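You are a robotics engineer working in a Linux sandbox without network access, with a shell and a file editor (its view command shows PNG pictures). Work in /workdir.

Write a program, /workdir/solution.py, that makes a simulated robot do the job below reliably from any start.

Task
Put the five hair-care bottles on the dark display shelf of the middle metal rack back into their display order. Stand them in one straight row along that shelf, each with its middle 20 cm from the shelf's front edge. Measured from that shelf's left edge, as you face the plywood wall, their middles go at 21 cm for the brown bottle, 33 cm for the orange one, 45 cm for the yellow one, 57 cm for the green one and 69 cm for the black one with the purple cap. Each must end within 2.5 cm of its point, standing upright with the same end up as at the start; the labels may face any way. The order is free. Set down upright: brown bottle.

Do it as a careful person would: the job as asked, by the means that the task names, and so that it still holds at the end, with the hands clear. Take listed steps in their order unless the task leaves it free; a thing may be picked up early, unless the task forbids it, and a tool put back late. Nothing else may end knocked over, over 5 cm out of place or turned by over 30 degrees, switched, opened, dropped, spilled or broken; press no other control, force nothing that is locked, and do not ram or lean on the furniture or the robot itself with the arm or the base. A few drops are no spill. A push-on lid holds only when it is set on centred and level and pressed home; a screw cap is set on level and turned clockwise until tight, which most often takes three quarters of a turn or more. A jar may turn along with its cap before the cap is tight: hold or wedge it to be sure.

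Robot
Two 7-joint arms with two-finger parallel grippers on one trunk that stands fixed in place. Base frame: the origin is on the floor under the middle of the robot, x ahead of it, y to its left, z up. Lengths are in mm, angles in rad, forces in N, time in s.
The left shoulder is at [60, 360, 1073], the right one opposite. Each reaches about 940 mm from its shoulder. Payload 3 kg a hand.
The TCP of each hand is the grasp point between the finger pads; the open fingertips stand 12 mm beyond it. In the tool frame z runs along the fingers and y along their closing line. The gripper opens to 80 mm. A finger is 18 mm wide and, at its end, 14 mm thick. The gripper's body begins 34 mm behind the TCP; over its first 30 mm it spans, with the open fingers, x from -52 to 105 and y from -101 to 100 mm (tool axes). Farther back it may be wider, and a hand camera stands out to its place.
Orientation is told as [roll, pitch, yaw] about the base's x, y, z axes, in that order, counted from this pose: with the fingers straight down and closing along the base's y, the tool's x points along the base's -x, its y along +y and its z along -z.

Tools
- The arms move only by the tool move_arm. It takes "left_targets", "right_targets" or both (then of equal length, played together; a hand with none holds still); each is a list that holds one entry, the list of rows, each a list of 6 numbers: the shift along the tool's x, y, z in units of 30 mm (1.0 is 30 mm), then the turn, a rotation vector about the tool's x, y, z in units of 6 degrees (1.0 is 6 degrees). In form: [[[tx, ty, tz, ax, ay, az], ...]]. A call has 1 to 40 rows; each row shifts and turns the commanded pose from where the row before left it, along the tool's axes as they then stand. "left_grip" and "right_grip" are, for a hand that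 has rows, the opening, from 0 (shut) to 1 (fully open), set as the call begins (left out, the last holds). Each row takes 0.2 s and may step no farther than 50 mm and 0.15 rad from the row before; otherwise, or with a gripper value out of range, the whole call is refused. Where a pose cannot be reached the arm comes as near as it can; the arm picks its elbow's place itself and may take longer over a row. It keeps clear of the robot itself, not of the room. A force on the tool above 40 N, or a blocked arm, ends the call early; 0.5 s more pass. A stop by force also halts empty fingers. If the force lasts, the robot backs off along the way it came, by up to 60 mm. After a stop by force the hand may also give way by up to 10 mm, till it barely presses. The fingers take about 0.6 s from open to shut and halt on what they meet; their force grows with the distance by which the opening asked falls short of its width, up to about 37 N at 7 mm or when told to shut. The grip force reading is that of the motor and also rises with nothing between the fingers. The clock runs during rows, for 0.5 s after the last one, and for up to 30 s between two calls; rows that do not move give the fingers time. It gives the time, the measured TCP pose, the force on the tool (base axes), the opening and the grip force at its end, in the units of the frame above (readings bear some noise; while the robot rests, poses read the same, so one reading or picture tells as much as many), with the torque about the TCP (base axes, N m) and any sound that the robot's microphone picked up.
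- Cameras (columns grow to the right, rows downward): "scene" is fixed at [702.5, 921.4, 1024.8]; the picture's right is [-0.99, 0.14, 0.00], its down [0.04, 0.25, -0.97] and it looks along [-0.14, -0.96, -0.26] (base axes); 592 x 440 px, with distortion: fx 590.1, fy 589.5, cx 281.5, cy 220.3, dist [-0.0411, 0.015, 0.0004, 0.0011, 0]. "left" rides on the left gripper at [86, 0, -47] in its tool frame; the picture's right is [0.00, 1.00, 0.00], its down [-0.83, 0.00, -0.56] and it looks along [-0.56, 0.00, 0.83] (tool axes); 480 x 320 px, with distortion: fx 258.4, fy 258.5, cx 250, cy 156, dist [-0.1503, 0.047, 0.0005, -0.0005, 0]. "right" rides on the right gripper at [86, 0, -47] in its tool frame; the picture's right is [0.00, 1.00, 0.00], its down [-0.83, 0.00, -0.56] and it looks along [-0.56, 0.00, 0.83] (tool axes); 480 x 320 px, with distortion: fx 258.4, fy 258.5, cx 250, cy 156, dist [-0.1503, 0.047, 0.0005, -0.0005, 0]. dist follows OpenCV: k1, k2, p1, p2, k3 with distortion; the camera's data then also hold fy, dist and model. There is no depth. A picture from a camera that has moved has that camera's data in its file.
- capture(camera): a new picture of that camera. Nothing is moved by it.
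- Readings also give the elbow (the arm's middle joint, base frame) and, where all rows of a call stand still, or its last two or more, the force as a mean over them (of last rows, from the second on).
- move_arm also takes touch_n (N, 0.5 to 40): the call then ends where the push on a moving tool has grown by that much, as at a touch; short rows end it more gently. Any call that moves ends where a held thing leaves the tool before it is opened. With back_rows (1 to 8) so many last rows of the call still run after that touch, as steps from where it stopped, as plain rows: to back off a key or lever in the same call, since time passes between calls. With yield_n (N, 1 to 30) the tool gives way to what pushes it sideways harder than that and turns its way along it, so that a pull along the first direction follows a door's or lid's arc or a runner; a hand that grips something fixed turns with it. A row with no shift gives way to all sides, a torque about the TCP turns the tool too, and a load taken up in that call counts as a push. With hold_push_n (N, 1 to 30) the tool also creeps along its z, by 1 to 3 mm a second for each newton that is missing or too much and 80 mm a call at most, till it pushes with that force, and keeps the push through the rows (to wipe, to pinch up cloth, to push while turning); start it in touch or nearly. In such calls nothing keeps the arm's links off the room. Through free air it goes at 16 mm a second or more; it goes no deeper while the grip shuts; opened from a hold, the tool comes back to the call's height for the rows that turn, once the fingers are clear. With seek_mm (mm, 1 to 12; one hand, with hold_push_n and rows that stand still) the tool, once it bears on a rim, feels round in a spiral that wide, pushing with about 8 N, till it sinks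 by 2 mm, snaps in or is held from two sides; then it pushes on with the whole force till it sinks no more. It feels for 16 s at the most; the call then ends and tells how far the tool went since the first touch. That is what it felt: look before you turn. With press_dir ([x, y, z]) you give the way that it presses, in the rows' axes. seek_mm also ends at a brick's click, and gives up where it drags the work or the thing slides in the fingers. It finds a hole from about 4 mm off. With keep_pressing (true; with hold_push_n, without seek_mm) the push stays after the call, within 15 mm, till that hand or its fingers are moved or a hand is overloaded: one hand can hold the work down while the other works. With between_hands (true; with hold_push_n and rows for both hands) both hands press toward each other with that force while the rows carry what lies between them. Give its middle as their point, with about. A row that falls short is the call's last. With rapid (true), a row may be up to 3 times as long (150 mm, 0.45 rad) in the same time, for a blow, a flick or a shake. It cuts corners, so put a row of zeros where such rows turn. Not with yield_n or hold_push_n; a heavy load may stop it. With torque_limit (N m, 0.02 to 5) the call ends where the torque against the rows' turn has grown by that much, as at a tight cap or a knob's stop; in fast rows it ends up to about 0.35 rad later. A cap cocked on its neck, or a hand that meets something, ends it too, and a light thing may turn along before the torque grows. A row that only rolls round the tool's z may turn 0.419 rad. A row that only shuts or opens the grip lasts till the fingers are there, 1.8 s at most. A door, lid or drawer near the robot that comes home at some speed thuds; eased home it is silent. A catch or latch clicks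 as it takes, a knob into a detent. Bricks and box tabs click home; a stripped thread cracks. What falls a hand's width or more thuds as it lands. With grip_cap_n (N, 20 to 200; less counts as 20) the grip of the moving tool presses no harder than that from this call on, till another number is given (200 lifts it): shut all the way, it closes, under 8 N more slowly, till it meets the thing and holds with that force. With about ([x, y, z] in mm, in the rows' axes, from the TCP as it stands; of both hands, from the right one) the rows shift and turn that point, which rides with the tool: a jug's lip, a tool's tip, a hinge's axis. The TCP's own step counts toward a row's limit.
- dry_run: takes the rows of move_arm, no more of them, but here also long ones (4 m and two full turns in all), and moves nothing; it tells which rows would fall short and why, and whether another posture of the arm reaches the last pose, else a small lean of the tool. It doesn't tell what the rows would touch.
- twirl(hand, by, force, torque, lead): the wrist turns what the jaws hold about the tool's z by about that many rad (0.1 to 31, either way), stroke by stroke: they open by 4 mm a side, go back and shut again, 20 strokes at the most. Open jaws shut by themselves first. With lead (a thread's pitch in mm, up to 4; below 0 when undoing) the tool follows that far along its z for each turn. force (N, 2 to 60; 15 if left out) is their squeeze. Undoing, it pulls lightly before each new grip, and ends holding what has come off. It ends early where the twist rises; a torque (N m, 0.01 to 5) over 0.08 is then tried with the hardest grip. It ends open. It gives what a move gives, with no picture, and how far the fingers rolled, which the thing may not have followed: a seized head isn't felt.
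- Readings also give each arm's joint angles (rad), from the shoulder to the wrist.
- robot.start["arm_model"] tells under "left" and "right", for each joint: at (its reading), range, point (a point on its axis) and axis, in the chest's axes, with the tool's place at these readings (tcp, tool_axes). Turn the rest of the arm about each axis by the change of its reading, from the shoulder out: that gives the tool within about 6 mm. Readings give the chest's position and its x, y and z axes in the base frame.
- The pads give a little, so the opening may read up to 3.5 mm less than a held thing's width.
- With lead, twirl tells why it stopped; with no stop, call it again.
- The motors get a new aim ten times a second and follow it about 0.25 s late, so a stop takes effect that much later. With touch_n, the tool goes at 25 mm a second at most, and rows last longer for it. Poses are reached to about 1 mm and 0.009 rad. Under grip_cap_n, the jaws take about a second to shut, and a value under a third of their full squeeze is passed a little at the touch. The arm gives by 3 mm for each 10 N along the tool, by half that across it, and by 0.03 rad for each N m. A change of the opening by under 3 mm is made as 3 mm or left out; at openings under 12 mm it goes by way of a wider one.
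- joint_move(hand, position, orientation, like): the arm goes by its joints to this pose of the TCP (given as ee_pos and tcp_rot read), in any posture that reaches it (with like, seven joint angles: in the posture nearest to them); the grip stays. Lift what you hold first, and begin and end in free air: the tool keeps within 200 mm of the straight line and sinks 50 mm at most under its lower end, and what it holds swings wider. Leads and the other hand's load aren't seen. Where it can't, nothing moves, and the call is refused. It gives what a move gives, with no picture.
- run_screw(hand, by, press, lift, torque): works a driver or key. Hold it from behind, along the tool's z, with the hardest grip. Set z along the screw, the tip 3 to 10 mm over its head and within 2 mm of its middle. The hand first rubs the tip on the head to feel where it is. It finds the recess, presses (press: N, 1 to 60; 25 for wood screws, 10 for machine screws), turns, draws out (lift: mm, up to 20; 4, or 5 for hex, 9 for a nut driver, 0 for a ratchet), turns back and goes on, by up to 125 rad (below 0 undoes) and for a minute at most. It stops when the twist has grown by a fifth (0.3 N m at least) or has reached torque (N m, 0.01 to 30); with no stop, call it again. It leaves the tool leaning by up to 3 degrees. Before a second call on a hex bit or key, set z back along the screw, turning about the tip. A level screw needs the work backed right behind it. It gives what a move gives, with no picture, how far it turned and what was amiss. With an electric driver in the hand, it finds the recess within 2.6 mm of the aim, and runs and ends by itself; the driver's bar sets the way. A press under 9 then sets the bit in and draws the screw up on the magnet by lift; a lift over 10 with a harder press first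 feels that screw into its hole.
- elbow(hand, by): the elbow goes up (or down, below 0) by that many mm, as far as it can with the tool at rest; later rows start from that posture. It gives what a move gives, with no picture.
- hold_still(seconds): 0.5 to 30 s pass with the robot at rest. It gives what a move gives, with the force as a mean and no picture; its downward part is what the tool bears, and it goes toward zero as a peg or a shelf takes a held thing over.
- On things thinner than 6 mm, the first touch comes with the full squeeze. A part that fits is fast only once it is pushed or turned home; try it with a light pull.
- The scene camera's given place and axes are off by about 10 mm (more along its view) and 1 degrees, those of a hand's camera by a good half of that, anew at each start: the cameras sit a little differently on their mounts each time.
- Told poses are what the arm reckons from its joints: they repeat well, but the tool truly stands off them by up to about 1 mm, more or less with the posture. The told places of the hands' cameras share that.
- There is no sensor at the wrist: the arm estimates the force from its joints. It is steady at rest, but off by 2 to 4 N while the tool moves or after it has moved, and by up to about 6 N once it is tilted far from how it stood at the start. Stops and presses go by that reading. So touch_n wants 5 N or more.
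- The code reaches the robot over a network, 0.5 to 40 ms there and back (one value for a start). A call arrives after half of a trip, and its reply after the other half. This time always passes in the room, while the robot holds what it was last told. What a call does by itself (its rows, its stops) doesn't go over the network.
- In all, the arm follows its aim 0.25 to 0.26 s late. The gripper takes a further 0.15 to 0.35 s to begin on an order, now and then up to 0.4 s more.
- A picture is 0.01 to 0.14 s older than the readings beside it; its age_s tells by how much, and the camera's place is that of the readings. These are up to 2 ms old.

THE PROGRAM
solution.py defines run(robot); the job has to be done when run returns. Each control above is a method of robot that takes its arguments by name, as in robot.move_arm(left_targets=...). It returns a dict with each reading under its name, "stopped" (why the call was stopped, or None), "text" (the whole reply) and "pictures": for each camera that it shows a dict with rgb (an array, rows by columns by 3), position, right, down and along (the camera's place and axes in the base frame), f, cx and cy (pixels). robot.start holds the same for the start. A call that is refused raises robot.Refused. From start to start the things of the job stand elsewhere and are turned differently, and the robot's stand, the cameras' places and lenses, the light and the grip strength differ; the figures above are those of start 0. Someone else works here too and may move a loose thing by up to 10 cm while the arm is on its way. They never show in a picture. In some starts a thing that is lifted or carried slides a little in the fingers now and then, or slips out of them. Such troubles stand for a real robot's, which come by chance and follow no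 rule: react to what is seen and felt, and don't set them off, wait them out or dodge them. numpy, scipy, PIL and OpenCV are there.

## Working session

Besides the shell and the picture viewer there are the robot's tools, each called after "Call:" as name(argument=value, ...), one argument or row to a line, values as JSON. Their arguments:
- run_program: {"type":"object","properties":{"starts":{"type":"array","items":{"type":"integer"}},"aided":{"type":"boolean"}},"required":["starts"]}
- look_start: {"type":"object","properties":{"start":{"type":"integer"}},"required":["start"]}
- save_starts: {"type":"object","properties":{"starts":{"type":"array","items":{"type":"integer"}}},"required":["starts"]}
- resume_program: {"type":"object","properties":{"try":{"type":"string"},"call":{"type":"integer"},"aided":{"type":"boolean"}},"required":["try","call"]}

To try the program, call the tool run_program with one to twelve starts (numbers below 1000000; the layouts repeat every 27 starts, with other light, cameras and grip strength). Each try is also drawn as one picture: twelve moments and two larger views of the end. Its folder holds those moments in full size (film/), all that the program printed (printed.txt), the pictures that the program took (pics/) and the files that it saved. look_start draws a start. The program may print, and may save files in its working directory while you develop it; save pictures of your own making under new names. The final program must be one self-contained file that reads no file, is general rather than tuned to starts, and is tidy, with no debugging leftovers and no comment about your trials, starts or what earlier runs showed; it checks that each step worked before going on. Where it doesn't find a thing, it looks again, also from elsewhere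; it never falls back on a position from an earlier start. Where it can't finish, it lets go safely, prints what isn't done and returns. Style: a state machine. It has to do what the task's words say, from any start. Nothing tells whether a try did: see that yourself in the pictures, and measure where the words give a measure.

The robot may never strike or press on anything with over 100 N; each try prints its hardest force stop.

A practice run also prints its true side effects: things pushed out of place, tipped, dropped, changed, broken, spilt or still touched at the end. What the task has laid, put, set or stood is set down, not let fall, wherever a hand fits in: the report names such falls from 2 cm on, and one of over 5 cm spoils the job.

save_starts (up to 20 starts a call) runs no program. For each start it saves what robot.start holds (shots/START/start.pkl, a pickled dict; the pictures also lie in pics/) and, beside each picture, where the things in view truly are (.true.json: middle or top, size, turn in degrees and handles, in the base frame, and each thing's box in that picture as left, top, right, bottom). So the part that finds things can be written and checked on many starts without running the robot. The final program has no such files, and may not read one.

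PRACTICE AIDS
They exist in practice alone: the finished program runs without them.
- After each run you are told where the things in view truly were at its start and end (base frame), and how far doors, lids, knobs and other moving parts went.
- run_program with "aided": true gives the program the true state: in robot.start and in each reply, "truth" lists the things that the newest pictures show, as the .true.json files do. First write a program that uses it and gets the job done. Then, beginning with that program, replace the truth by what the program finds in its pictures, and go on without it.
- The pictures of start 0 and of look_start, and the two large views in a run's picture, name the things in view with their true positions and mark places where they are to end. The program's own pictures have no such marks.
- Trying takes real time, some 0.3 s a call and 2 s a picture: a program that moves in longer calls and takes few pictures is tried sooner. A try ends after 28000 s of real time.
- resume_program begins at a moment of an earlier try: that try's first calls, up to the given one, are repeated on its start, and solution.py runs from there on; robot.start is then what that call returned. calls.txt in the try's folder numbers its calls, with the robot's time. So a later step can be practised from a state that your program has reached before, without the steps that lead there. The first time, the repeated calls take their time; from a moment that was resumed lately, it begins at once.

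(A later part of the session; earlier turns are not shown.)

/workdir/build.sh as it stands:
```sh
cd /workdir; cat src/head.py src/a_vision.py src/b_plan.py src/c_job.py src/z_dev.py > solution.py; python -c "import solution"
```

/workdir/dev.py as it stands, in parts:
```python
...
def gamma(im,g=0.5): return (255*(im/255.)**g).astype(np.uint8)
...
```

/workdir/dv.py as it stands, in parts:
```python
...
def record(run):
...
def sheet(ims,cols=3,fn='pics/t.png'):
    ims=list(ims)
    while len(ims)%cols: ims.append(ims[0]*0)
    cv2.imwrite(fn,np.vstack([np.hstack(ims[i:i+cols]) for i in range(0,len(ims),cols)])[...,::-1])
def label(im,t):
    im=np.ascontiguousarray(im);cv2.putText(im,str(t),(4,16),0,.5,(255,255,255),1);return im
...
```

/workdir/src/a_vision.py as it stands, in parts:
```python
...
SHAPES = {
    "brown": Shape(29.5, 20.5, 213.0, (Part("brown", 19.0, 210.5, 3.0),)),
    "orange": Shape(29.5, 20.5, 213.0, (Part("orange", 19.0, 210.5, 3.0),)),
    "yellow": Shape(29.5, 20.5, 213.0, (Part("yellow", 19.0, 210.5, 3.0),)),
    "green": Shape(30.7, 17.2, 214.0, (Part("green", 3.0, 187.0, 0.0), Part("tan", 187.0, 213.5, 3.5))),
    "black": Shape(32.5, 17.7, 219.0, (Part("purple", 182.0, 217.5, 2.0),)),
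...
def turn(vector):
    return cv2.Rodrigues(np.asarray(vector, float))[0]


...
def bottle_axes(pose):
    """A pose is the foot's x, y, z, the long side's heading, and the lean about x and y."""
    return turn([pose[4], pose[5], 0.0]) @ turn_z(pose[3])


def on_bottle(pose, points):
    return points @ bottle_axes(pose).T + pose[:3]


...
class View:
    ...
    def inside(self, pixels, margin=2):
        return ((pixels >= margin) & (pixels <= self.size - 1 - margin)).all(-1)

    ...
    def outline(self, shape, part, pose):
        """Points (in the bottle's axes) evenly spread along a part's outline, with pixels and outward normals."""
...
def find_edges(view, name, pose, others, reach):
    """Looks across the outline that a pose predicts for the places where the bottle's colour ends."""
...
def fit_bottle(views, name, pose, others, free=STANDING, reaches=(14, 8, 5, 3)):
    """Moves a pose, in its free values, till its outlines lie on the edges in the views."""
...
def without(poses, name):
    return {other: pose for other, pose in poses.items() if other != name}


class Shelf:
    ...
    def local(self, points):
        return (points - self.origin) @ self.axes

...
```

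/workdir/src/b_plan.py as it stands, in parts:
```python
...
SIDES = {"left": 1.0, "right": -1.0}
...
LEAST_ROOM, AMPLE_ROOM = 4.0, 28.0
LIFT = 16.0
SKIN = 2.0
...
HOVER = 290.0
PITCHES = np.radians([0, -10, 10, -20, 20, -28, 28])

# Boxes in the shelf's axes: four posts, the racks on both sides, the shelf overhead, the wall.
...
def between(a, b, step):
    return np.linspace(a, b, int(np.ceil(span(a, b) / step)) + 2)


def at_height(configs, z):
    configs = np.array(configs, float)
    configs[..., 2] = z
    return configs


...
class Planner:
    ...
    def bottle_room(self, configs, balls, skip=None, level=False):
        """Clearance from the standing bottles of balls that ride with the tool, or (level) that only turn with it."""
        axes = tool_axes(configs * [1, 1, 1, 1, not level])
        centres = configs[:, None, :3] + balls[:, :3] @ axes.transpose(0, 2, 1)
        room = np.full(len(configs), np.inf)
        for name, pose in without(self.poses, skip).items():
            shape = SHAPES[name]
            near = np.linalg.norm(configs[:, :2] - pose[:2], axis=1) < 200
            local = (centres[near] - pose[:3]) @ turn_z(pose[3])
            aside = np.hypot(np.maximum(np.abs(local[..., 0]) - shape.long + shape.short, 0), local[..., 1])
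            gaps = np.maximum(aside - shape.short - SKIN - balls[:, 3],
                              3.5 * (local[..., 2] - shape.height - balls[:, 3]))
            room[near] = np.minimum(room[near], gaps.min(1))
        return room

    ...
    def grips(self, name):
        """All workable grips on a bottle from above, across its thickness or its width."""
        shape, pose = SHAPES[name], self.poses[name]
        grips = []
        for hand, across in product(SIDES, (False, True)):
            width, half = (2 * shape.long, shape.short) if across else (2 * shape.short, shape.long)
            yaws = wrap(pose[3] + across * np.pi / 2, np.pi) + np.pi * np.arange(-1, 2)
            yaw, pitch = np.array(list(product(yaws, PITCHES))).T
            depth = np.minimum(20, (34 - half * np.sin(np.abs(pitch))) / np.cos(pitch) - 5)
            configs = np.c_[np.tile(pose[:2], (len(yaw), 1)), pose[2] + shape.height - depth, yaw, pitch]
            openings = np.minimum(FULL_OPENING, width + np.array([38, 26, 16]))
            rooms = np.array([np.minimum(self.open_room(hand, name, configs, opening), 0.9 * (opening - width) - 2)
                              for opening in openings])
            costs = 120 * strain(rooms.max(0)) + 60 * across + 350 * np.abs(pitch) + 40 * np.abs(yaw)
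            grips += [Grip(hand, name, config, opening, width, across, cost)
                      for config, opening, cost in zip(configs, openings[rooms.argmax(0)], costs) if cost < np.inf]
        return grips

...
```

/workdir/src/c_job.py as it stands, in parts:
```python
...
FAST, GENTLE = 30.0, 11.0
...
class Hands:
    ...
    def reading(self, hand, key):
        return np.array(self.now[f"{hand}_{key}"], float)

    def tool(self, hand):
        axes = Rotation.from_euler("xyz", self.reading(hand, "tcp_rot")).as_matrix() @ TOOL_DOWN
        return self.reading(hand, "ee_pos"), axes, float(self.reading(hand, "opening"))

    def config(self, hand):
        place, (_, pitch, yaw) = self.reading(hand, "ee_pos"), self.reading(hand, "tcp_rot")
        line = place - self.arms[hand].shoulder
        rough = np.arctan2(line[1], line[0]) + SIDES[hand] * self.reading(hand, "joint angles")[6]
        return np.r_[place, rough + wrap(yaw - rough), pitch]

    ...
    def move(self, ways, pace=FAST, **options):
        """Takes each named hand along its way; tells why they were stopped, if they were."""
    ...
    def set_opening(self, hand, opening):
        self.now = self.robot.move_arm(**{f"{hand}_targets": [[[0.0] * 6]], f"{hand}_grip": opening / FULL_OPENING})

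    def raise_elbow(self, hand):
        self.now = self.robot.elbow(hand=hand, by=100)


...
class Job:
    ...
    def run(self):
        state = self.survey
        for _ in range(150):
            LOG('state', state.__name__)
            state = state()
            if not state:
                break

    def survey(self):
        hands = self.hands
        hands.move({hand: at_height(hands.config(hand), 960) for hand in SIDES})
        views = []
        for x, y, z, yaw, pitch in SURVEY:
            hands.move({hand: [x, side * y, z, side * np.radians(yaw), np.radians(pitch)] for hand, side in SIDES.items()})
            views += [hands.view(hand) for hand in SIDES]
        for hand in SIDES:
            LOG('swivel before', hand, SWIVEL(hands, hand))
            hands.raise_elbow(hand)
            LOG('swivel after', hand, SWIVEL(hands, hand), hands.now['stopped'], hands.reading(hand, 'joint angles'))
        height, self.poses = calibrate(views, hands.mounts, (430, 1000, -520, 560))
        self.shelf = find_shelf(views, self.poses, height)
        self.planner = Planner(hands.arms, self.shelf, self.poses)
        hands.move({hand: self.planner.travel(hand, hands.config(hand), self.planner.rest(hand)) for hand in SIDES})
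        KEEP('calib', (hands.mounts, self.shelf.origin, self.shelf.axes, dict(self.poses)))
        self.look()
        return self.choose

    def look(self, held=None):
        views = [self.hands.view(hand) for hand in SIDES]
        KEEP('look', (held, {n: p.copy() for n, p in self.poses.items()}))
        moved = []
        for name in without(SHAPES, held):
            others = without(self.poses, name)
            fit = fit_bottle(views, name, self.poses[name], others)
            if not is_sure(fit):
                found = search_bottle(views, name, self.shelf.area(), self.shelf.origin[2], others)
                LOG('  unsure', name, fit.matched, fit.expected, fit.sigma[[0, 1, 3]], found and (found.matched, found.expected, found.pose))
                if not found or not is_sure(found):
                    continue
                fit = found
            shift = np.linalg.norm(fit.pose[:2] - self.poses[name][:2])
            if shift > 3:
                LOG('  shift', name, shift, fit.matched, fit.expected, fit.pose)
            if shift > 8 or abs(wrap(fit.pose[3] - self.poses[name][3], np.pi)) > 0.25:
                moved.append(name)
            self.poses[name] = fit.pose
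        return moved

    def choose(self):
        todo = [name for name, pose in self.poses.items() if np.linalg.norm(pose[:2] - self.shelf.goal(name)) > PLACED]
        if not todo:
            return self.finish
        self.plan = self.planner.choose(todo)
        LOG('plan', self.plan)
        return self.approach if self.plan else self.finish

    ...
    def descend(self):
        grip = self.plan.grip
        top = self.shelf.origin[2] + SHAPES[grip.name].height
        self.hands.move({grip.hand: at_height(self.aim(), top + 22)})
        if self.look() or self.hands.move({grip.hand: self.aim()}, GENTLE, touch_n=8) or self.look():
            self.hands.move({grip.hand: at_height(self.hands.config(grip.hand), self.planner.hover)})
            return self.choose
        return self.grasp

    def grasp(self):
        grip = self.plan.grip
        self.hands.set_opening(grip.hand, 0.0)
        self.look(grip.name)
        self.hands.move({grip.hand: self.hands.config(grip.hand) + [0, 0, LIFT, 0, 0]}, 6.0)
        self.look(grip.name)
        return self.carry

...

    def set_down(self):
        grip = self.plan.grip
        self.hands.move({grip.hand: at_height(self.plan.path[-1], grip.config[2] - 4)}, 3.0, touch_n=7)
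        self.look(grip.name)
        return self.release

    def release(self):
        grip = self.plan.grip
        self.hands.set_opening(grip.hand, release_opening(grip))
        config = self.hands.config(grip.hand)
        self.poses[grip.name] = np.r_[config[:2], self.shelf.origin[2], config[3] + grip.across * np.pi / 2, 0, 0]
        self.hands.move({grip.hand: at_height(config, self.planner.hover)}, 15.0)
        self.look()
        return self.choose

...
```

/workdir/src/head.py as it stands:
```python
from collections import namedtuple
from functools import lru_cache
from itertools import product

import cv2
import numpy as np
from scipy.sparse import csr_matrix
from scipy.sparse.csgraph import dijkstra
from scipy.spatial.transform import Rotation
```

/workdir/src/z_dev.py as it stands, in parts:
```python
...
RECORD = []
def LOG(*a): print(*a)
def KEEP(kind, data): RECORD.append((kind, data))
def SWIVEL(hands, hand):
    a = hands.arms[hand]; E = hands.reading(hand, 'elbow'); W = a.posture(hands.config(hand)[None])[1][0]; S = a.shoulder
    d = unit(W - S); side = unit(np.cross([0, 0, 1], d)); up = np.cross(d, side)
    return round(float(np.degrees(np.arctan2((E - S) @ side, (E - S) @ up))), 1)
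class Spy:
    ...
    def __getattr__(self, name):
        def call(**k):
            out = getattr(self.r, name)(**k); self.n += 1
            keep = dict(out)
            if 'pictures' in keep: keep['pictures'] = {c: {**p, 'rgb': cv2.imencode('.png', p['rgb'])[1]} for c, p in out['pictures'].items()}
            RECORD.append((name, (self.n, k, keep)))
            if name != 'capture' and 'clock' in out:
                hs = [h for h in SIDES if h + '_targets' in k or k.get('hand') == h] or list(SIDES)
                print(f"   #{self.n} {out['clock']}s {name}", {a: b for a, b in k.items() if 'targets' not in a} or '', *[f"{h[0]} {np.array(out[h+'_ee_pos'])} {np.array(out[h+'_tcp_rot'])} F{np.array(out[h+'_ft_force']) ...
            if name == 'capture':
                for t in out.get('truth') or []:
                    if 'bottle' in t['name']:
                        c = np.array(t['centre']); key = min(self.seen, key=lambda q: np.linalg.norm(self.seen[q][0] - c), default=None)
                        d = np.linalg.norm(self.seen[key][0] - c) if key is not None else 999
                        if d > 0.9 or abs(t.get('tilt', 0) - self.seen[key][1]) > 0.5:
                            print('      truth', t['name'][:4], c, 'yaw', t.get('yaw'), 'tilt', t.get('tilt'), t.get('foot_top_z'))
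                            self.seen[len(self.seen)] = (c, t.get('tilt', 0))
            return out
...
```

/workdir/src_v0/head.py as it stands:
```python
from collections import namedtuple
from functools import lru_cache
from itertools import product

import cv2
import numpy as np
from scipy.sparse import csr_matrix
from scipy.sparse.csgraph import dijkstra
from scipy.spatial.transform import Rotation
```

View /workdir/pics/t.png

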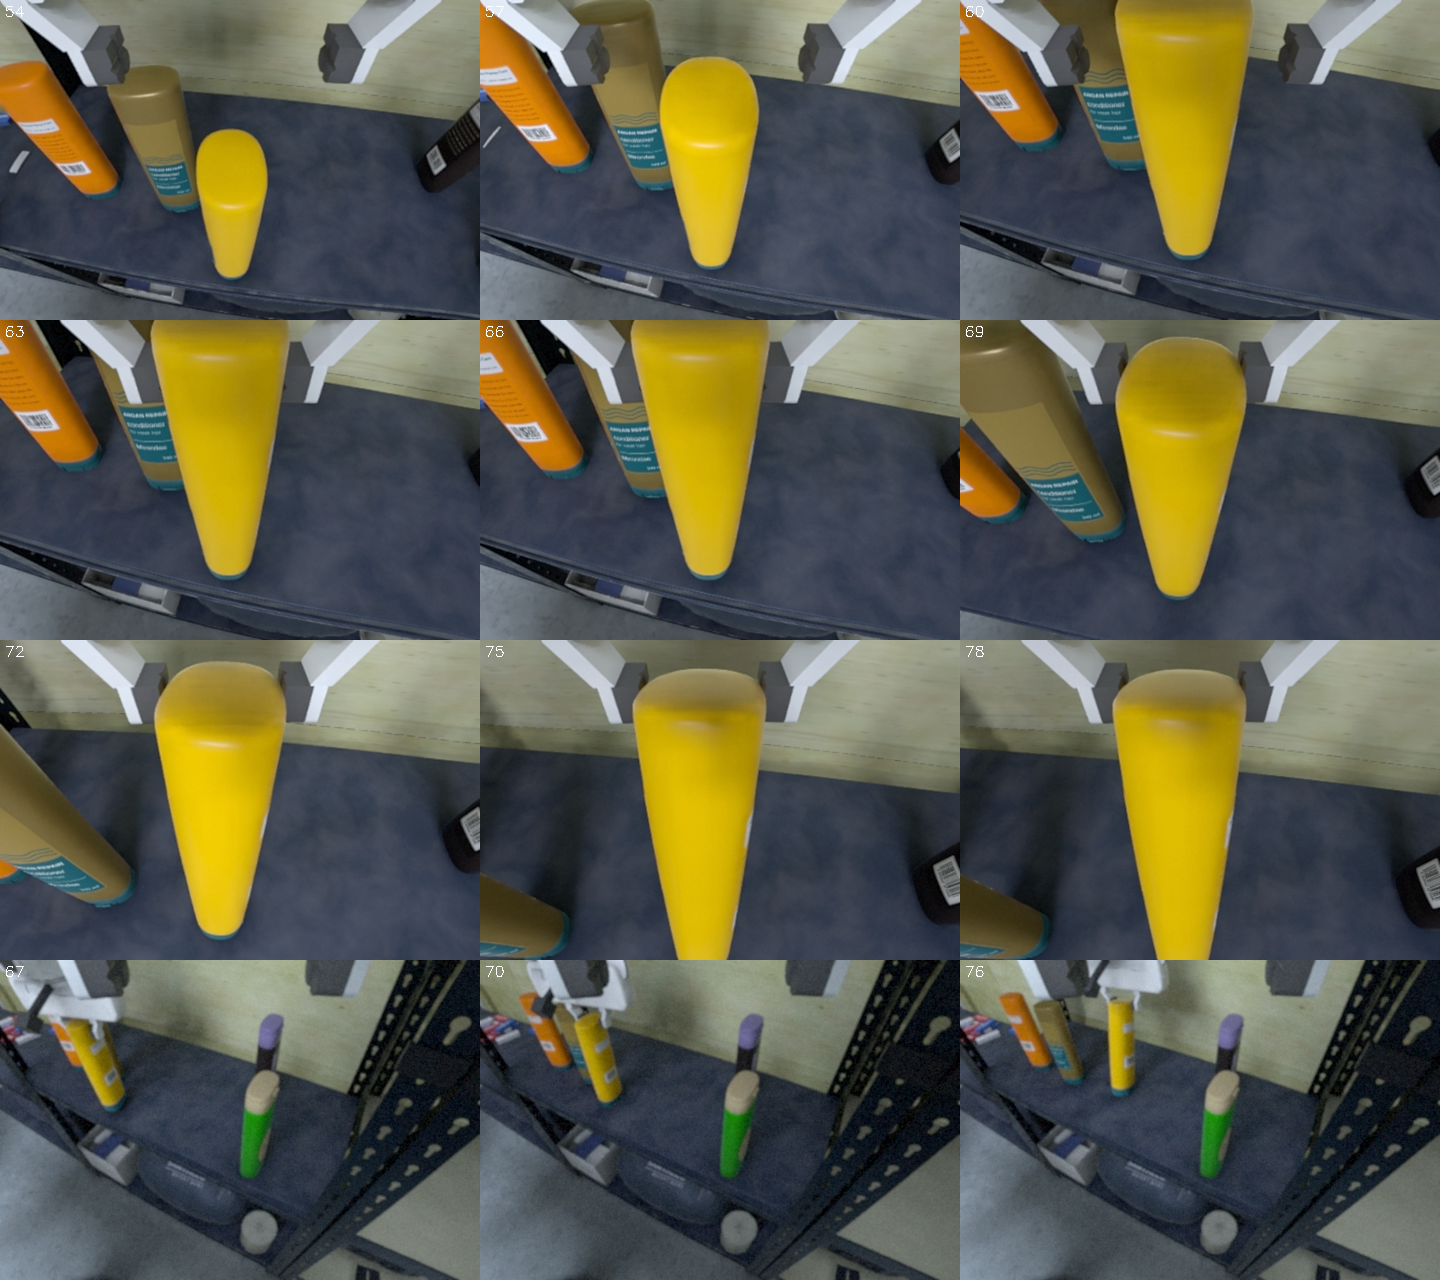

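```bash
cd /workdir; python - <<'E'
s=open('src/b_plan.py').read()
s=s.replace("LIFT = 16.0","LIFT = 10.0")
s=s.replace("PITCHES = np.radians([0, -10, 10, -20, 20, -28, 28])","PITCHES = np.radians([0, -10, 10, -20, 20, -28, 28])\nDEPTHS = (28.0, 22.0)")
s=s.replace('''            yaw, pitch = np.array(list(product(yaws, PITCHES))).T
            depth = np.minimum(20, (34 - half * np.sin(np.abs(pitch))) / np.cos(pitch) - 5)
''','''            yaw, pitch, depth = np.array([c for c in product(yaws, PITCHES, DEPTHS) if not c[1] or c[2] == DEPTHS[0]]).T
            depth = np.minimum(depth, (34 - half * np.sin(np.abs(pitch))) / np.cos(pitch) - 5)
''')
s=s.replace("60 * across + 350 * np.abs(pitch) + 40 * np.abs(yaw)","60 * across + 12 * (DEPTHS[0] - depth) + 200 * np.abs(pitch) + 40 * np.abs(yaw)")
s=s.replace("3.5 * (local[..., 2] - shape.height - balls[:, 3])","4.5 * (local[..., 2] - shape.height - balls[:, 3])")
open('src/b_plan.py','w').write(s)

s=open('src/c_job.py').read()
s=s.replace('''    def raise_elbow(self, hand):
        self.now = self.robot.elbow(hand=hand, by=100)
''','''    def untwist(self, hand):
        """Takes the twist out of the upper arm, so that the elbow stays on top when the arm reaches out."""
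        q = self.reading(hand, "joint angles")
        if abs(q[2]) > 0.1:
            self.now = self.robot.joint_move(hand=hand, position=self.reading(hand, "ee_pos").tolist(),
                                             orientation=self.reading(hand, "tcp_rot").tolist(),
                                             like=[q[0] + q[2], q[1], 0.0, q[3], 0.0, q[5], q[6]])
''')
s=s.replace('''            views += [hands.view(hand) for hand in SIDES]
''','''            if not views:
                for hand in SIDES:
                    LOG('before', hand, hands.reading(hand, 'joint angles'))
                    hands.untwist(hand)
                    LOG('after', hand, hands.reading(hand, 'joint angles'))
            views += [hands.view(hand) for hand in SIDES]
''')
a=s.index("            LOG('swivel before'");b=s.index("        height, self.poses = calibrate")
s=s[:a]+"            LOG('swivel', hand, SWIVEL(hands, hand))\n"+s[b:]
s=s.replace('''    def look(self, held=None):''','''    def look(self, held=None, update=True):''')
s=s.replace('''        moved = []
        for name in without(SHAPES, held):''','''        moved = []
        for name in without(SHAPES, held) if update else ():''')
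s=s.replace("GENTLE, touch_n=8) or self.look():","GENTLE, touch_n=8) or self.look(update=False):")
a=s.index("    def grasp(self):");b=s.index("    def set_down(self):")
s=s[:a]+'''    def held_pose(self):
        place, axes, _ = self.hands.tool(self.plan.grip.hand)
        foot, turned = self.in_hand
        return pose_of(place + axes @ foot, axes @ turned)

    def note_hold(self, pose):
        place, axes, _ = self.hands.tool(self.plan.grip.hand)
        self.in_hand = (pose[:3] - place) @ axes, axes.T @ bottle_axes(pose)

    def slid(self):
        grip = self.plan.grip
        view, expected = self.hands.view(grip.hand), self.held_pose()
        fit = fit_bottle([view], grip.name, expected, {}, free=[0, 1, 2, 4, 5], reaches=(24, 12, 6, 3))
        shift = np.linalg.norm(fit.pose[:3] - expected[:3])
        LOG('  held', fit.matched, fit.expected, fit.pose[:3] - expected[:3], np.degrees(fit.pose[4:]))
        KEEP('held', (grip.name, expected))
        return shift > 5 or self.hands.reading(grip.hand, 'opening') < grip.width - 6

    def grasp(self):
        grip = self.plan.grip
        self.hands.set_opening(grip.hand, 0.0)
        pose = self.poses[grip.name].copy()
        pose[3] = self.hands.config(grip.hand)[3] + grip.across * np.pi / 2
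        self.note_hold(fit_bottle([self.hands.view(grip.hand)], grip.name, pose, {}, free=[0, 1, 4]).pose)
        self.hands.move({grip.hand: self.hands.config(grip.hand) + [0, 0, LIFT, 0, 0]}, 6.0)
        return self.set_down if self.slid() else self.carry

    def carry(self):
        grip = self.plan.grip
        way = np.vstack([between(a, b, 20.0 * 1.0)[1:] for a, b in zip(self.plan.path, self.plan.path[1:])])
        for stop in way:
            stopped = self.hands.move({grip.hand: stop}, GENTLE)
            if self.slid() or stopped:
                LOG('SLID')
                self.hands.now = self.hands.robot.hold_still(seconds=1)
                self.look(grip.name, update=False)
                break
        return self.set_down

'''+s[b:]
s=s.replace("at_height(self.plan.path[-1], grip.config[2] - 4)}, 3.0, touch_n=7)\n        self.look(grip.name)","at_height(self.hands.config(grip.hand), grip.config[2] - 2)}, 3.0, touch_n=7)\n        self.slid()")
s=s.replace('''        self.hands.move({grip.hand: at_height(config, self.planner.hover)}, 15.0)
''','''        self.hands.view(grip.hand)
        self.hands.move({grip.hand: at_height(config, self.planner.hover)}, 15.0)
''')
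s=s.replace("LOG('plan', self.plan)","LOG('plan', self.plan and (self.plan.grip.hand, self.plan.grip.name, self.plan.grip.config, self.plan.grip.across, self.plan.final, self.plan.path[1:, [0, 1, 3]].round(1).tolist()))")
s=s.replace("range(150)","range(70)")
open('src/c_job.py','w').write(s)
s=open('src/a_vision.py').read()
s=s.replace('''def on_bottle(''','''def pose_of(foot, axes):
    tip = np.cross([0, 0, 1.0], axes[:, 2])
    lean = tip * np.arccos(np.clip(axes[2, 2], -1, 1)) / (np.linalg.norm(tip) + 1e-12)
    long_side = turn(-lean) @ axes[:, 0]
    return np.r_[foot, np.arctan2(long_side[1], long_side[0]), lean[:2]]


def on_bottle(''')
open('src/a_vision.py','w').write(s)
s=open('src/z_dev.py').read()
s=s.replace("def LOG(*a): print(*a)","OUT = open('out.txt', 'w')\n_print = print\ndef print(*a):\n    _print(*a, file=OUT, flush=True)\n    if not str(a[0]).startswith((' ', 'state', 'plan', 'before', 'after', 'swivel')): _print(*a)\ndef LOG(*a): print(*a)")
s=s.replace("('STOP ' + str(out['stopped'])) if out['stopped'] else ''","('TOUCH' if 'changed by as much' in out['stopped'] else 'STOP ' + str(out['stopped'])) if out['stopped'] else ''")
s=s.replace("{a: b for a, b in k.items() if 'targets' not in a} or ''","{a: round(float(b), 2) for a, b in k.items() if np.isscalar(b) and a != 'hand'} or ''").replace("{name}\"","{name.replace('move_arm', '')}\"").replace(" T{np.array(out[h+'_torque'])}","")
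open('src/z_dev.py','w').write(s)
E
sh build.sh
```

```text
(no output)
```

Call:
run_program(
  starts=[0,1,2,3,4,5],
  aided=true,
)

```text
start 0: the program ran to its end; ended at 203 s after 251 calls; force stops 0; side effects: none; picture: runs/008_start0/film.png
truly, at the start (base frame, mm): conditioner bottle middle [592.0, 69.0, 706.0], turned -168.0 degrees; middle rack display shelf top [728.0, 0.0, 600.0], turned -90.0 degrees; conditioner bottle middle [666.0, 281.0, 706.0], turned 102.0 degrees; conditioner bottle middle [666.0, 152.0, 706.0], turned -77.0 degrees; shampoo bottle middle [594.0, -285.0, 703.0], turned 0.0 degrees; shampoo bottle middle [669.0, -169.0, 705.0], turned 0.0 degrees; flip lid middle [594.0, -285.0, 810.0], turned to -0.0 degrees (shut 0.0, open 165.0); flip lid middle [669.0, -169.0, 815.0], turned to -0.0 degrees (shut 0.0, open 165.0); flip lid middle [666.0, 281.0, 605.0], turned to 0.0 degrees (shut 0.0, open 165.0); flip lid middle [666.0, 152.0, 605.0], turned to 0.0 degrees (shut 0.0, open 165.0); flip lid middle [592.0, 69.0, 605.0], turned to 0.0 degrees (shut 0.0, open 165.0)
truly, at the end (base frame, mm): conditioner bottle middle [592.0, 69.0, 706.0], turned -168.0 degrees; middle rack display shelf top [728.0, 0.0, 600.0], turned -90.0 degrees; conditioner bottle middle [666.0, 281.0, 706.0], turned 102.0 degrees; conditioner bottle middle [666.0, 152.0, 706.0], turned -77.0 degrees; shampoo bottle middle [594.0, -285.0, 703.0], turned 0.0 degrees; shampoo bottle middle [667.0, -174.0, 705.0], turned 1.0 degrees; flip lid middle [667.0, -174.0, 815.0], turned to -0.0 degrees (shut 0.0, open 165.0); flip lid middle [594.0, -285.0, 810.0], turned to -0.0 degrees (shut 0.0, open 165.0); flip lid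 middle [592.0, 69.0, 605.0], turned to 0.0 degrees (shut 0.0, open 165.0)
truly, parts that move: flip lid turns from 0 (shut) to 165 (open) degrees: -0 at the start, -0 to -0 on the way, -0 at the end; flip lid turns from 0 (shut) to 165 (open) degrees: -0 at the start, -0 to -0 on the way, -0 at the end; flip lid turns from 0 (shut) to 165 (open) degrees: 0 at the start, 0 to 0 on the way, 0 at the end; flip lid turns from 0 (shut) to 165 (open) degrees: 0 at the start, 0 to 0 on the way, 0 at the end; flip lid turns from 0 (shut) to 165 (open) degrees: 0 at the start, 0 to 0 on the way, 0 at the end; flip lid turns from 0 (shut) to 165 (open) degrees: -0 at the start, -0 to -0 on the way, -0 at the end; flip lid turns from 0 (shut) to 165 (open) degrees: -0 at the start, -0 to -0 on the way, -0 at the end; flip lid turns from 0 (shut) to 165 (open) degrees: -0 at the start, -0 to -0 on the way, -0 at the end

start 1: the program ran to its end; ended at 207 s after 250 calls; force stops 0; side effects: none; picture: runs/008_start1/film.png
truly, at the start (base frame, mm): conditioner bottle middle [625.0, 84.0, 706.0], turned -66.0 degrees; middle rack display shelf top [728.0, -1.0, 600.0], turned -90.0 degrees; conditioner bottle middle [716.0, 331.0, 706.0], turned 50.0 degrees; conditioner bottle middle [648.0, 226.0, 706.0], turned 136.0 degrees; shampoo bottle middle [586.0, -225.0, 703.0], turned 0.0 degrees; shampoo bottle middle [585.0, -135.0, 705.0], turned 0.0 degrees; flip lid middle [585.0, -135.0, 815.0], turned to -0.0 degrees (shut 0.0, open 165.0); flip lid middle [586.0, -225.0, 810.0], turned to -0.0 degrees (shut 0.0, open 165.0); flip lid middle [648.0, 226.0, 605.0], turned to 0.0 degrees (shut 0.0, open 165.0); flip lid middle [625.0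, 84.0, 605.0], turned to 0.0 degrees (shut 0.0, open 165.0)
truly, at the end (base frame, mm): conditioner bottle middle [625.0, 84.0, 706.0], turned -66.0 degrees; middle rack display shelf top [728.0, -1.0, 600.0], turned -90.0 degrees; conditioner bottle middle [716.0, 331.0, 706.0], turned 50.0 degrees; conditioner bottle middle [650.0, 228.0, 706.0], turned 135.0 degrees; shampoo bottle middle [586.0, -225.0, 703.0], turned 0.0 degrees; shampoo bottle middle [585.0, -135.0, 705.0], turned 0.0 degrees; flip lid middle [650.0, 229.0, 605.0], turned to 0.0 degrees (shut 0.0, open 165.0); flip lid middle [716.0, 331.0, 605.0], turned to 0.0 degrees (shut 0.0, open 165.0); flip lid middle [625.0, 84.0, 605.0], turned to 0.0 degrees (shut 0.0, open 165.0); flip lid middle [586.0, -225.0, 810.0], turned to -0.0 degrees (shut 0.0, open 165.0); flip lid middle [585.0, -135.0, 815.0], turned to -0.0 degrees (shut 0.0, open 165.0)
truly, parts that move: flip lid turns from 0 (shut) to 165 (open) degrees: -0 at the start, -0 to -0 on the way, -0 at the end; flip lid turns from 0 (shut) to 165 (open) degrees: -0 at the start, -0 to -0 on the way, -0 at the end; flip lid turns from 0 (shut) to 165 (open) degrees: 0 at the start, 0 to 0 on the way, 0 at the end; flip lid turns from 0 (shut) to 165 (open) degrees: 0 at the start, 0 to 0 on the way, 0 at the end; flip lid turns from 0 (shut) to 165 (open) degrees: 0 at the start, 0 to 0 on the way, 0 at the end; flip lid turns from 0 (shut) to 165 (open) degrees: 0 at the start, 0 to 0 on the way, 0 at the end; flip lid turns from 0 (shut) to 165 (open) degrees: 0 at the start, 0 to 0 on the way, 0 at the end; flip lid turns from 0 (shut) to 165 (open) degrees: 0 at the start, 0 to 0 on the way, 0 at the end

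start 2: the program ran to its end; ended at 212 s after 251 calls; force stops 0; side effects: none; picture: runs/008_start2/film.png
truly, at the start (base frame, mm): conditioner bottle middle [579.0, -80.0, 706.0], turned 156.0 degrees; middle rack display shelf top [728.0, -1.0, 600.0], turned -90.0 degrees; conditioner bottle middle [670.0, 296.0, 706.0], turned -85.0 degrees; conditioner bottle middle [606.0, 78.0, 706.0], turned 77.0 degrees; shampoo bottle middle [682.0, -237.0, 703.0], turned 0.0 degrees; shampoo bottle middle [583.0, -195.0, 705.0], turned 0.0 degrees; flip lid middle [583.0, -195.0, 815.0], turned to -0.0 degrees (shut 0.0, open 165.0); flip lid middle [682.0, -237.0, 810.0], turned to -0.0 degrees (shut 0.0, open 165.0); flip lid middle [579.0, -80.0, 605.0], turned to 0.0 degrees (shut 0.0, open 165.0); flip lid middle [670.0, 296.0, 605.0], turned to 0.0 degrees (shut 0.0, open 165.0); flip lid middle [606.0, 78.0, 605.0], turned to 0.0 degrees (shut 0.0, open 165.0)
truly, at the end (base frame, mm): conditioner bottle middle [579.0, -80.0, 706.0], turned 156.0 degrees; middle rack display shelf top [728.0, -1.0, 600.0], turned -90.0 degrees; conditioner bottle middle [670.0, 296.0, 706.0], turned -85.0 degrees; conditioner bottle middle [606.0, 78.0, 706.0], turned 77.0 degrees; shampoo bottle middle [683.0, -241.0, 703.0], turned -1.0 degrees; shampoo bottle middle [583.0, -195.0, 705.0], turned 0.0 degrees; flip lid middle [683.0, -242.0, 810.0], turned to -0.0 degrees (shut 0.0, open 165.0); flip lid middle [583.0, -195.0, 815.0], turned to -0.0 degrees (shut 0.0, open 165.0); flip lid middle [606.0, 78.0, 605.0], turned to 0.0 degrees (shut 0.0, open 165.0)
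truly, parts that move: flip lid turns from 0 (shut) to 165 (open) degrees: -0 at the start, -0 to -0 on the way, -0 at the end; flip lid turns from 0 (shut) to 165 (open) degrees: -0 at the start, -0 to -0 on the way, -0 at the end; flip lid turns from 0 (shut) to 165 (open) degrees: 0 at the start, 0 to 0 on the way, 0 at the end; flip lid turns from 0 (shut) to 165 (open) degrees: 0 at the start, 0 to 0 on the way, 0 at the end; flip lid turns from 0 (shut) to 165 (open) degrees: 0 at the start, 0 to 0 on the way, 0 at the end; flip lid turns from 0 (shut) to 165 (open) degrees: -0 at the start, -0 to -0 on the way, -0 at the end; flip lid turns from 0 (shut) to 165 (open) degrees: -0 at the start, -0 to -0 on the way, -0 at the end; flip lid turns from 0 (shut) to 165 (open) degrees: -0 at the start, -0 to -0 on the way, -0 at the end

start 3: the program ran to its end; ended at 214 s after 266 calls; force stops 0; side effects: none; picture: runs/008_start3/film.png
truly, at the start (base frame, mm): conditioner bottle middle [630.0, -32.0, 706.0], turned -18.0 degrees; middle rack display shelf top [728.0, -1.0, 600.0], turned -90.0 degrees; conditioner bottle middle [781.0, 255.0, 706.0], turned -121.0 degrees; conditioner bottle middle [605.0, 189.0, 706.0], turned -142.0 degrees; shampoo bottle middle [673.0, -270.0, 703.0], turned 0.0 degrees; shampoo bottle middle [576.0, -157.0, 705.0], turned 0.0 degrees; flip lid middle [576.0, -157.0, 815.0], turned to -0.0 degrees (shut 0.0, open 165.0); flip lid middle [673.0, -270.0, 810.0], turned to -0.0 degrees (shut 0.0, open 165.0); flip lid middle [605.0, 189.0, 605.0], turned to 0.0 degrees (shut 0.0, open 165.0); flip lid middle [630.0, -33.0, 605.0], turned to 0.0 degrees (shut 0.0, open 165.0); flip lid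 middle [781.0, 255.0, 605.0], turned to 0.0 degrees (shut 0.0, open 165.0)
truly, at the end (base frame, mm): conditioner bottle middle [630.0, -32.0, 706.0], turned -18.0 degrees; middle rack display shelf top [728.0, -1.0, 600.0], turned -90.0 degrees; conditioner bottle middle [781.0, 255.0, 706.0], turned -121.0 degrees; conditioner bottle middle [605.0, 189.0, 706.0], turned -142.0 degrees; shampoo bottle middle [751.0, -120.0, 703.0], turned -2.0 degrees; shampoo bottle middle [574.0, -159.0, 705.0], turned 0.0 degrees; flip lid middle [574.0, -159.0, 815.0], turned to -0.0 degrees (shut 0.0, open 165.0); flip lid middle [751.0, -120.0, 810.0], turned to -0.0 degrees (shut 0.0, open 165.0); flip lid middle [630.0, -33.0, 605.0], turned to 0.0 degrees (shut 0.0, open 165.0)
truly, parts that move: flip lid turns from 0 (shut) to 165 (open) degrees: -0 at the start, -0 to -0 on the way, -0 at the end; flip lid turns from 0 (shut) to 165 (open) degrees: -0 at the start, -0 to -0 on the way, -0 at the end; flip lid turns from 0 (shut) to 165 (open) degrees: 0 at the start, 0 to 0 on the way, 0 at the end; flip lid turns from 0 (shut) to 165 (open) degrees: 0 at the start, 0 to 0 on the way, 0 at the end; flip lid turns from 0 (shut) to 165 (open) degrees: 0 at the start, 0 to 0 on the way, 0 at the end; flip lid turns from 0 (shut) to 165 (open) degrees: -0 at the start, -0 to -0 on the way, -0 at the end; flip lid turns from 0 (shut) to 165 (open) degrees: -0 at the start, -0 to -0 on the way, -0 at the end; flip lid turns from 0 (shut) to 165 (open) degrees: -0 at the start, -0 to -0 on the way, -0 at the end

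start 4: the program ran to its end; ended at 210 s after 251 calls; force stops 0; side effects: none; picture: runs/008_start4/film.png
truly, at the start (base frame, mm): conditioner bottle middle [656.0, 15.0, 706.0], turned 76.0 degrees; middle rack display shelf top [728.0, 0.0, 600.0], turned -90.0 degrees; conditioner bottle middle [795.0, 234.0, 706.0], turned 142.0 degrees; conditioner bottle middle [634.0, 167.0, 706.0], turned -134.0 degrees; shampoo bottle middle [670.0, -264.0, 703.0], turned 0.0 degrees; shampoo bottle middle [647.0, -130.0, 705.0], turned 0.0 degrees; flip lid middle [670.0, -264.0, 810.0], turned to -0.0 degrees (shut 0.0, open 165.0); flip lid middle [647.0, -130.0, 815.0], turned to -0.0 degrees (shut 0.0, open 165.0); flip lid middle [634.0, 167.0, 605.0], turned to 0.0 degrees (shut 0.0, open 165.0); flip lid middle [656.0, 15.0, 605.0], turned to 0.0 degrees (shut 0.0, open 165.0)
truly, at the end (base frame, mm): conditioner bottle middle [656.0, 15.0, 706.0], turned 76.0 degrees; middle rack display shelf top [728.0, 0.0, 600.0], turned -90.0 degrees; conditioner bottle middle [794.0, 233.0, 706.0], turned 142.0 degrees; conditioner bottle middle [634.0, 167.0, 706.0], turned -134.0 degrees; shampoo bottle middle [670.0, -264.0, 703.0], turned 0.0 degrees; shampoo bottle middle [647.0, -130.0, 705.0], turned 0.0 degrees; flip lid middle [634.0, 167.0, 605.0], turned to 0.0 degrees (shut 0.0, open 165.0); flip lid middle [656.0, 15.0, 605.0], turned to 0.0 degrees (shut 0.0, open 165.0); flip lid middle [670.0, -264.0, 810.0], turned to -0.0 degrees (shut 0.0, open 165.0); flip lid middle [647.0, -130.0, 815.0], turned to -0.0 degrees (shut 0.0, open 165.0)
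truly, parts that move: flip lid turns from 0 (shut) to 165 (open) degrees: -0 at the start, -0 to -0 on the way, -0 at the end; flip lid turns from 0 (shut) to 165 (open) degrees: -0 at the start, -0 to -0 on the way, -0 at the end; flip lid turns from 0 (shut) to 165 (open) degrees: 0 at the start, 0 to 0 on the way, 0 at the end; flip lid turns from 0 (shut) to 165 (open) degrees: 0 at the start, 0 to 0 on the way, 0 at the end; flip lid turns from 0 (shut) to 165 (open) degrees: 0 at the start, 0 to 0 on the way, 0 at the end

start 5: the program ran to its end; ended at 213 s after 250 calls; force stops 0; side effects: none; picture: runs/008_start5/film.png
truly, at the start (base frame, mm): conditioner bottle middle [673.0, -23.0, 706.0], turned -2.0 degrees; middle rack display shelf top [728.0, 0.0, 600.0], turned -90.0 degrees; conditioner bottle middle [757.0, 266.0, 706.0], turned 86.0 degrees; conditioner bottle middle [656.0, 123.0, 706.0], turned 151.0 degrees; shampoo bottle middle [586.0, -175.0, 703.0], turned 0.0 degrees; shampoo bottle middle [595.0, -81.0, 705.0], turned 0.0 degrees; flip lid middle [586.0, -175.0, 810.0], turned to -0.0 degrees (shut 0.0, open 165.0); flip lid middle [595.0, -81.0, 815.0], turned to -0.0 degrees (shut 0.0, open 165.0); flip lid middle [673.0, -23.0, 605.0], turned to 0.0 degrees (shut 0.0, open 165.0); flip lid middle [757.0, 266.0, 605.0], turned to 0.0 degrees (shut 0.0, open 165.0)
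truly, at the end (base frame, mm): conditioner bottle middle [674.0, -22.0, 706.0], turned -2.0 degrees; conditioner bottle middle [757.0, 266.0, 706.0], turned 86.0 degrees; conditioner bottle middle [656.0, 123.0, 706.0], turned 151.0 degrees; shampoo bottle middle [586.0, -175.0, 703.0], turned 0.0 degrees; shampoo bottle middle [595.0, -81.0, 705.0], turned 0.0 degrees; flip lid middle [595.0, -81.0, 815.0], turned to -0.0 degrees (shut 0.0, open 165.0); flip lid middle [586.0, -175.0, 810.0], turned to -0.0 degrees (shut 0.0, open 165.0); flip lid middle [656.0, 123.0, 605.0], turned to 0.0 degrees (shut 0.0, open 165.0)
truly, parts that move: flip lid turns from 0 (shut) to 165 (open) degrees: -0 at the start, -0 to -0 on the way, -0 at the end; flip lid turns from 0 (shut) to 165 (open) degrees: -0 at the start, -0 to -0 on the way, -0 at the end; flip lid turns from 0 (shut) to 165 (open) degrees: 0 at the start, 0 to 0 on the way, 0 at the end; flip lid turns from 0 (shut) to 165 (open) degrees: 0 at the start, 0 to 0 on the way, 0 at the end; flip lid turns from 0 (shut) to 165 (open) degrees: 0 at the start, 0 to 0 on the way, 0 at the end
```

```bash
cd /workdir; sed -n 1,48p runs/008_start0/out.txt | cut -c1-220; grep -h -e swivel -e '^before' -e '^after' runs/008_start[1-5]/out.txt; grep -h held runs/008_start[1-5]/out.txt | awk 'NR%9==0'
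```

```text
state survey
   #1 1.5s   l [528.7 289.7 959.7] [ 0. -0.  0.] F[0.2 1.1 0.2] o80.0 g0.0 r [ 491.2 -207.1  959.9] [0. 0. 0.] F[-0.6  1.4 -0.6] o80.0 g0.0 
   #2 3.6s   l [ 520.   170.4 1030.3] [ 0.    0.14 -0.  ] F[ 0.4  1.7 -1.5] o80.0 g0.2 r [ 520.  -169.9 1030.4] [-0.    0.14  0.  ] F[-0.4  0.5  0.4] o80.0 g0.0 
before left [ 0.19 -0.04  0.18  2.19  0.06  1.11  0.34]
   #3 4.6s joint_move  l [ 520.1  170.4 1030.5] [ 0.    0.14 -0.  ] F[ 0.3  1.7 -1.3] o80.0 g0.1 
after left [ 0.19 -0.04  0.18  2.19  0.06  1.11  0.34]
before right [ 0.92 -0.04 -0.54  2.19  0.03  1.11  0.37]
   #4 6.2s joint_move  r [ 520.3 -169.9 1030.8] [-0.    0.14  0.  ] F[-0.2  2.1  0.1] o80.0 g0.1 
after right [ 0.62 -0.04 -0.25  2.19  0.04  1.11  0.36]
      truth cond [592.  69. 706.] yaw -168.0 tilt 0 [600.0, 813.0]
      truth cond [666. 281. 706.] yaw 102.0 tilt 0 [600.0, 813.0]
      truth cond [666. 152. 706.] yaw -77.0 tilt 0 [600.0, 813.0]
      truth sham [ 594. -285.  703.] yaw 0.0 tilt 0 [600.0, 806.0]
      truth sham [ 669. -169.  705.] yaw 0.0 tilt 0 [600.0, 811.0]
   #7 8.6s   l [ 539.9  169.5 1029.6] [0.   0.26 0.79] F[-0.8  2.4  0.5] o80.0 g0.1 r [ 540.3 -169.8 1030. ] [-0.    0.26 -0.79] F[-1.5 -0.5  0.3] o80.0 g0.1 
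   #10 11.1s   l [489.9 170.8 950.4] [-0.   -0.21 -0.  ] F[-0.2  0.8 -0.3] o80.0 g0.1 r [ 489.  -169.8  949.6] [-0.   -0.21  0.  ] F[ 0.  -0.1  1.3] o80.0 g0.1 
   #13 13.5s   l [ 560.2  180.4 1009.6] [ 0.    0.15 -0.78] F[-0.8  2.7 -1.4] o80.0 g0.1 r [ 560.5 -180.7 1010.2] [0.01 0.14 0.79] F[0.4 1.2 0. ] o80.0 g0.0 
   #16 15.9s   l [ 700.   169.5 1019.9] [-0.    0.21 -0.01] F[-0.8  2.4 -2.1] o80.0 g0.1 r [ 699.5 -169.9 1018.9] [-0.    0.21  0.  ] F[-1.1 -0.1  0.9] o80.0 g0.1 
swivel left 1.8
swivel right 12.7
   #19 30.9s   l [ 419.6  318.7 1019.3] [ 0.  -0.1 -0.5] F[1.9 2.5 0.1] o80.0 g0.0 r [ 419.9 -319.1 1020.9] [ 0.  -0.1  0.5] F[ 0.9  1.1 -0.6] o80.0 g0.0 
state choose
plan ('right', 'black', array([ 666.8 , -169.48,  791.05,   -0.02,    0.  ]), False, True, [[750.0, -238.0, -0.0]])
state approach
   #22 34.9s   r [ 667.4 -169.2  890.2] [ 0.   -0.   -0.02] F[-1.2  0.9 -1.6] o80.0 g0.0 
   #23 35.8s  {'right_grip': 0.92} r [ 667.3 -169.2  890.2] [ 0.   -0.   -0.02] F[-1.2  0.8 -1.7] o73.1 g0.1 
state descend
   #26 37.2s   r [ 667.5 -168.4  840.8] [-0.  0. -0.] F[-0.4  0.2  0.3] o73.1 g0.0 
   #29 40.1s  {'touch_n': 8.0} r [ 669.  -169.2  791.5] [ 0.    0.   -0.02] F[1.3 0.5 1.8] o73.1 g0.1 
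state grasp
   #32 42.2s  {'right_grip': 0.0} r [ 669.  -169.1  791.6] [ 0.    0.   -0.02] F[1.4 0.7 1.8] o35.9 g36.1 
   #34 43.5s   r [ 668.4 -168.9  801.5] [ 0.    0.   -0.02] F[ 0.2  0.9 -3. ] o35.9 g36.9 
      truth sham [ 668. -169.  715.] yaw 0.0 tilt 0 [610.0, 821.0]
  held 57 59 [-7.05 -0.4   0.39] [0.07 1.83]
state set_down
   #36 46.0s  {'touch_n': 7.0} r [ 668.6 -168.6  791.5] [ 0.    0.   -0.02] F[ 0.7  1.  -0.4] o35.9 g36.5 TOUCH
  held 59 60 [-5.31 -0.47  0.96] [0.04 1.26]
state release
   #38 47.1s  {'right_grip': 0.79} r [ 668.7 -168.6  791.6] [ 0.    0.   -0.02] F[0.6 1.  2. ] o62.9 g0.0 
   #40 49.5s   r [ 669.2 -168.   890.6] [ 0.    0.   -0.02] F[ 0.2  0.5 -2.3] o62.9 g0.1 
state choose
plan ('right', 'black', array([ 667.67, -168.24,  791.05,    0.  ,    0.  ]), False, True, [[750.0, -238.0, 0.0]])
state approach
   #43 51.4s  {'right_grip': 0.92} r [ 669.1 -168.   890.4] [ 0.    0.   -0.02] F[ 0.1  0.5 -2.3] o73.8 g0.1 
state descend
   #46 52.8s   r [ 667.7 -169.2  841.2] [ 0.  0. -0.] F[0.2 0.6 1.4] o73.8 g0.1 
   #49 55.7s  {'touch_n': 8.0} r [ 667.9 -168.   790.8] [ 0.  0. -0.] F[-1.2  0.5  1.4] o73.8 g0.1 
state grasp
before left [ 0.22 -0.04  0.15  2.19  0.07  1.11  0.34]
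after left [ 0.22 -0.03  0.15  2.19  0.07  1.11  0.34]
before right [ 0.28 -0.03  0.1   2.19  0.06  1.11  0.35]
after right [ 0.28 -0.03  0.1   2.19  0.06  1.11  0.35]
swivel left 0.9
swivel right 0.7
before left [ 0.21 -0.04  0.16  2.2   0.06  1.11  0.35]
after left [ 0.21 -0.04  0.16  2.2   0.06  1.11  0.35]
before right [ 0.21 -0.03  0.17  2.2   0.07  1.11  0.34]
after right [ 0.21 -0.03  0.17  2.2   0.07  1.11  0.34]
swivel left 0.9
swivel right -1.1
before left [ 0.2  -0.03  0.18  2.19  0.06  1.11  0.35]
after left [ 0.2  -0.03  0.18  2.19  0.06  1.11  0.35]
before right [ 0.23 -0.03  0.15  2.19  0.07  1.11  0.34]
after right [ 0.23 -0.03  0.15  2.19  0.07  1.11  0.34]
swivel left 1.4
swivel right -0.9
before left [ 0.21 -0.04  0.17  2.2   0.07  1.11  0.34]
after left [ 0.21 -0.04  0.17  2.2   0.07  1.11  0.34]
before right [ 0.21 -0.04  0.17  2.2   0.07  1.11  0.34]
after right [ 0.21 -0.04  0.17  2.2   0.07  1.11  0.34]
swivel left 1.2
swivel right -1.1
before left [ 0.4  -0.03 -0.02  2.19  0.06  1.11  0.35]
after left [ 0.4  -0.03 -0.02  2.19  0.06  1.11  0.35]
before right [ 0.21 -0.04  0.16  2.2   0.06  1.11  0.34]
after right [ 0.21 -0.03  0.16  2.2   0.06  1.11  0.34]
swivel left -4.2
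swivel right -1.1
  held 40 114 [  3.5   -3.91 -28.43] [-1.14  0.17]
  held 44 127 [  5.78  -6.62 -34.38] [-2.49 -0.98]
  held 134 146 [-5.87  0.46  2.92] [-0.17  0.82]
  held 135 148 [-5.37  0.61  2.39] [0.26 1.12]
  held 142 164 [-2.91  0.12  2.76] [0.04 0.21]
  held 146 165 [-2.58  0.08  2.33] [0.09 0.32]
  held 74 83 [-14.73  -0.01   1.46] [0.76 3.86]
  held 77 83 [-20.54   0.88   1.21] [0.72 5.49]
  held 126 142 [-5.77  4.78 22.  ] [1.6  2.07]
  held 119 141 [-5.99  4.21 22.59] [1.77 2.17]
  held 106 131 [-0.95 -0.15 10.16] [0.3  0.26]
  held 91 132 [-2.48  0.38 12.13] [0.35 0.65]
  held 93 132 [-2.32  0.07 12.66] [0.56 0.54]
```

```bash
cd /workdir; cat >> dv.py <<'E'
def overlay(v,poses,k=1,reach=6,edges=True):
    im=cv2.resize(gamma(np.clip(v.image*255,0,255),0.7),None,fx=k,fy=k,interpolation=cv2.INTER_CUBIC)
    for n,p in poses.items():
        for part in SHAPES[n].parts:
            for q in v.outline(SHAPES[n],part,p)[1]:
                if v.inside(q): cv2.circle(im,tuple(((q+.5)*k-.5).round().astype(int)),1,(255,0,0),-1)
        if edges:
            for q in find_edges(v,n,p,without(poses,n),reach).pixels: cv2.circle(im,tuple(((q+.5)*k-.5).round().astype(int)),1,(0,255,255),-1)
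    return im[::-1,::-1]
def true_pose(c,near):
    T=[t for t in c['truth'] if 'bottle' in t['name']];t=min(T,key=lambda t:np.linalg.norm(np.array(t['centre'][:2])-near[:2]))
    return np.array([*t['centre'][:2],t['foot_top_z'][0],np.radians(t['yaw']),0,0])
def helds(R):
    last=None
    for k,d in R:
        if k=='capture': last=d[0]
        if k=='held': yield last,d[0],d[1]
E
python - <<'E'
from dv import *
ims=[]
for s in range(6):
    st,caps,cal,R=record(f'008_start{s}')
    n,name,exp=next(helds(R));c=caps[n];p=true_pose(c,exp)
    print(s,name,p,exp,np.degrees(exp[3:]))
    ims.append(label(overlay(view(c),{name:p},1.5),f'{s} {name}'))
sheet(ims,2)
E
```

```text
0 black [ 668. -169.  610.    0.    0.    0.] [ 667.9 -168.   610.    -0.     0.     0. ] [-1.   0.2  0. ]
1 brown [647.  227.  609.    2.4   0.    0. ] [646.2 221.8 609.1  -0.8  -0.    0. ] [-44.6  -2.6   0. ]
2 green [ 681. -238.  610.    0.    0.    0.] [ 680.4 -237.9  609.9   -0.     0.     0. ] [-0.2  0.1  0. ]
3 green [ 673. -271.  610.    0.    0.    0.] [ 672.5 -271.7  610.4   -0.     0.     0. ] [-0.5  0.   0. ]
4 orange [795.  234.  609.    2.5   0.    0. ] [793.5 232.7 610.1  -0.7  -0.    0. ] [-37.4  -0.4   0.4]
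5 yellow [673. -23. 610.  -0.   0.   0.] [671.4 -23.2 611.1  -0.    0.    0. ] [-2.4  0.3  0. ]
```

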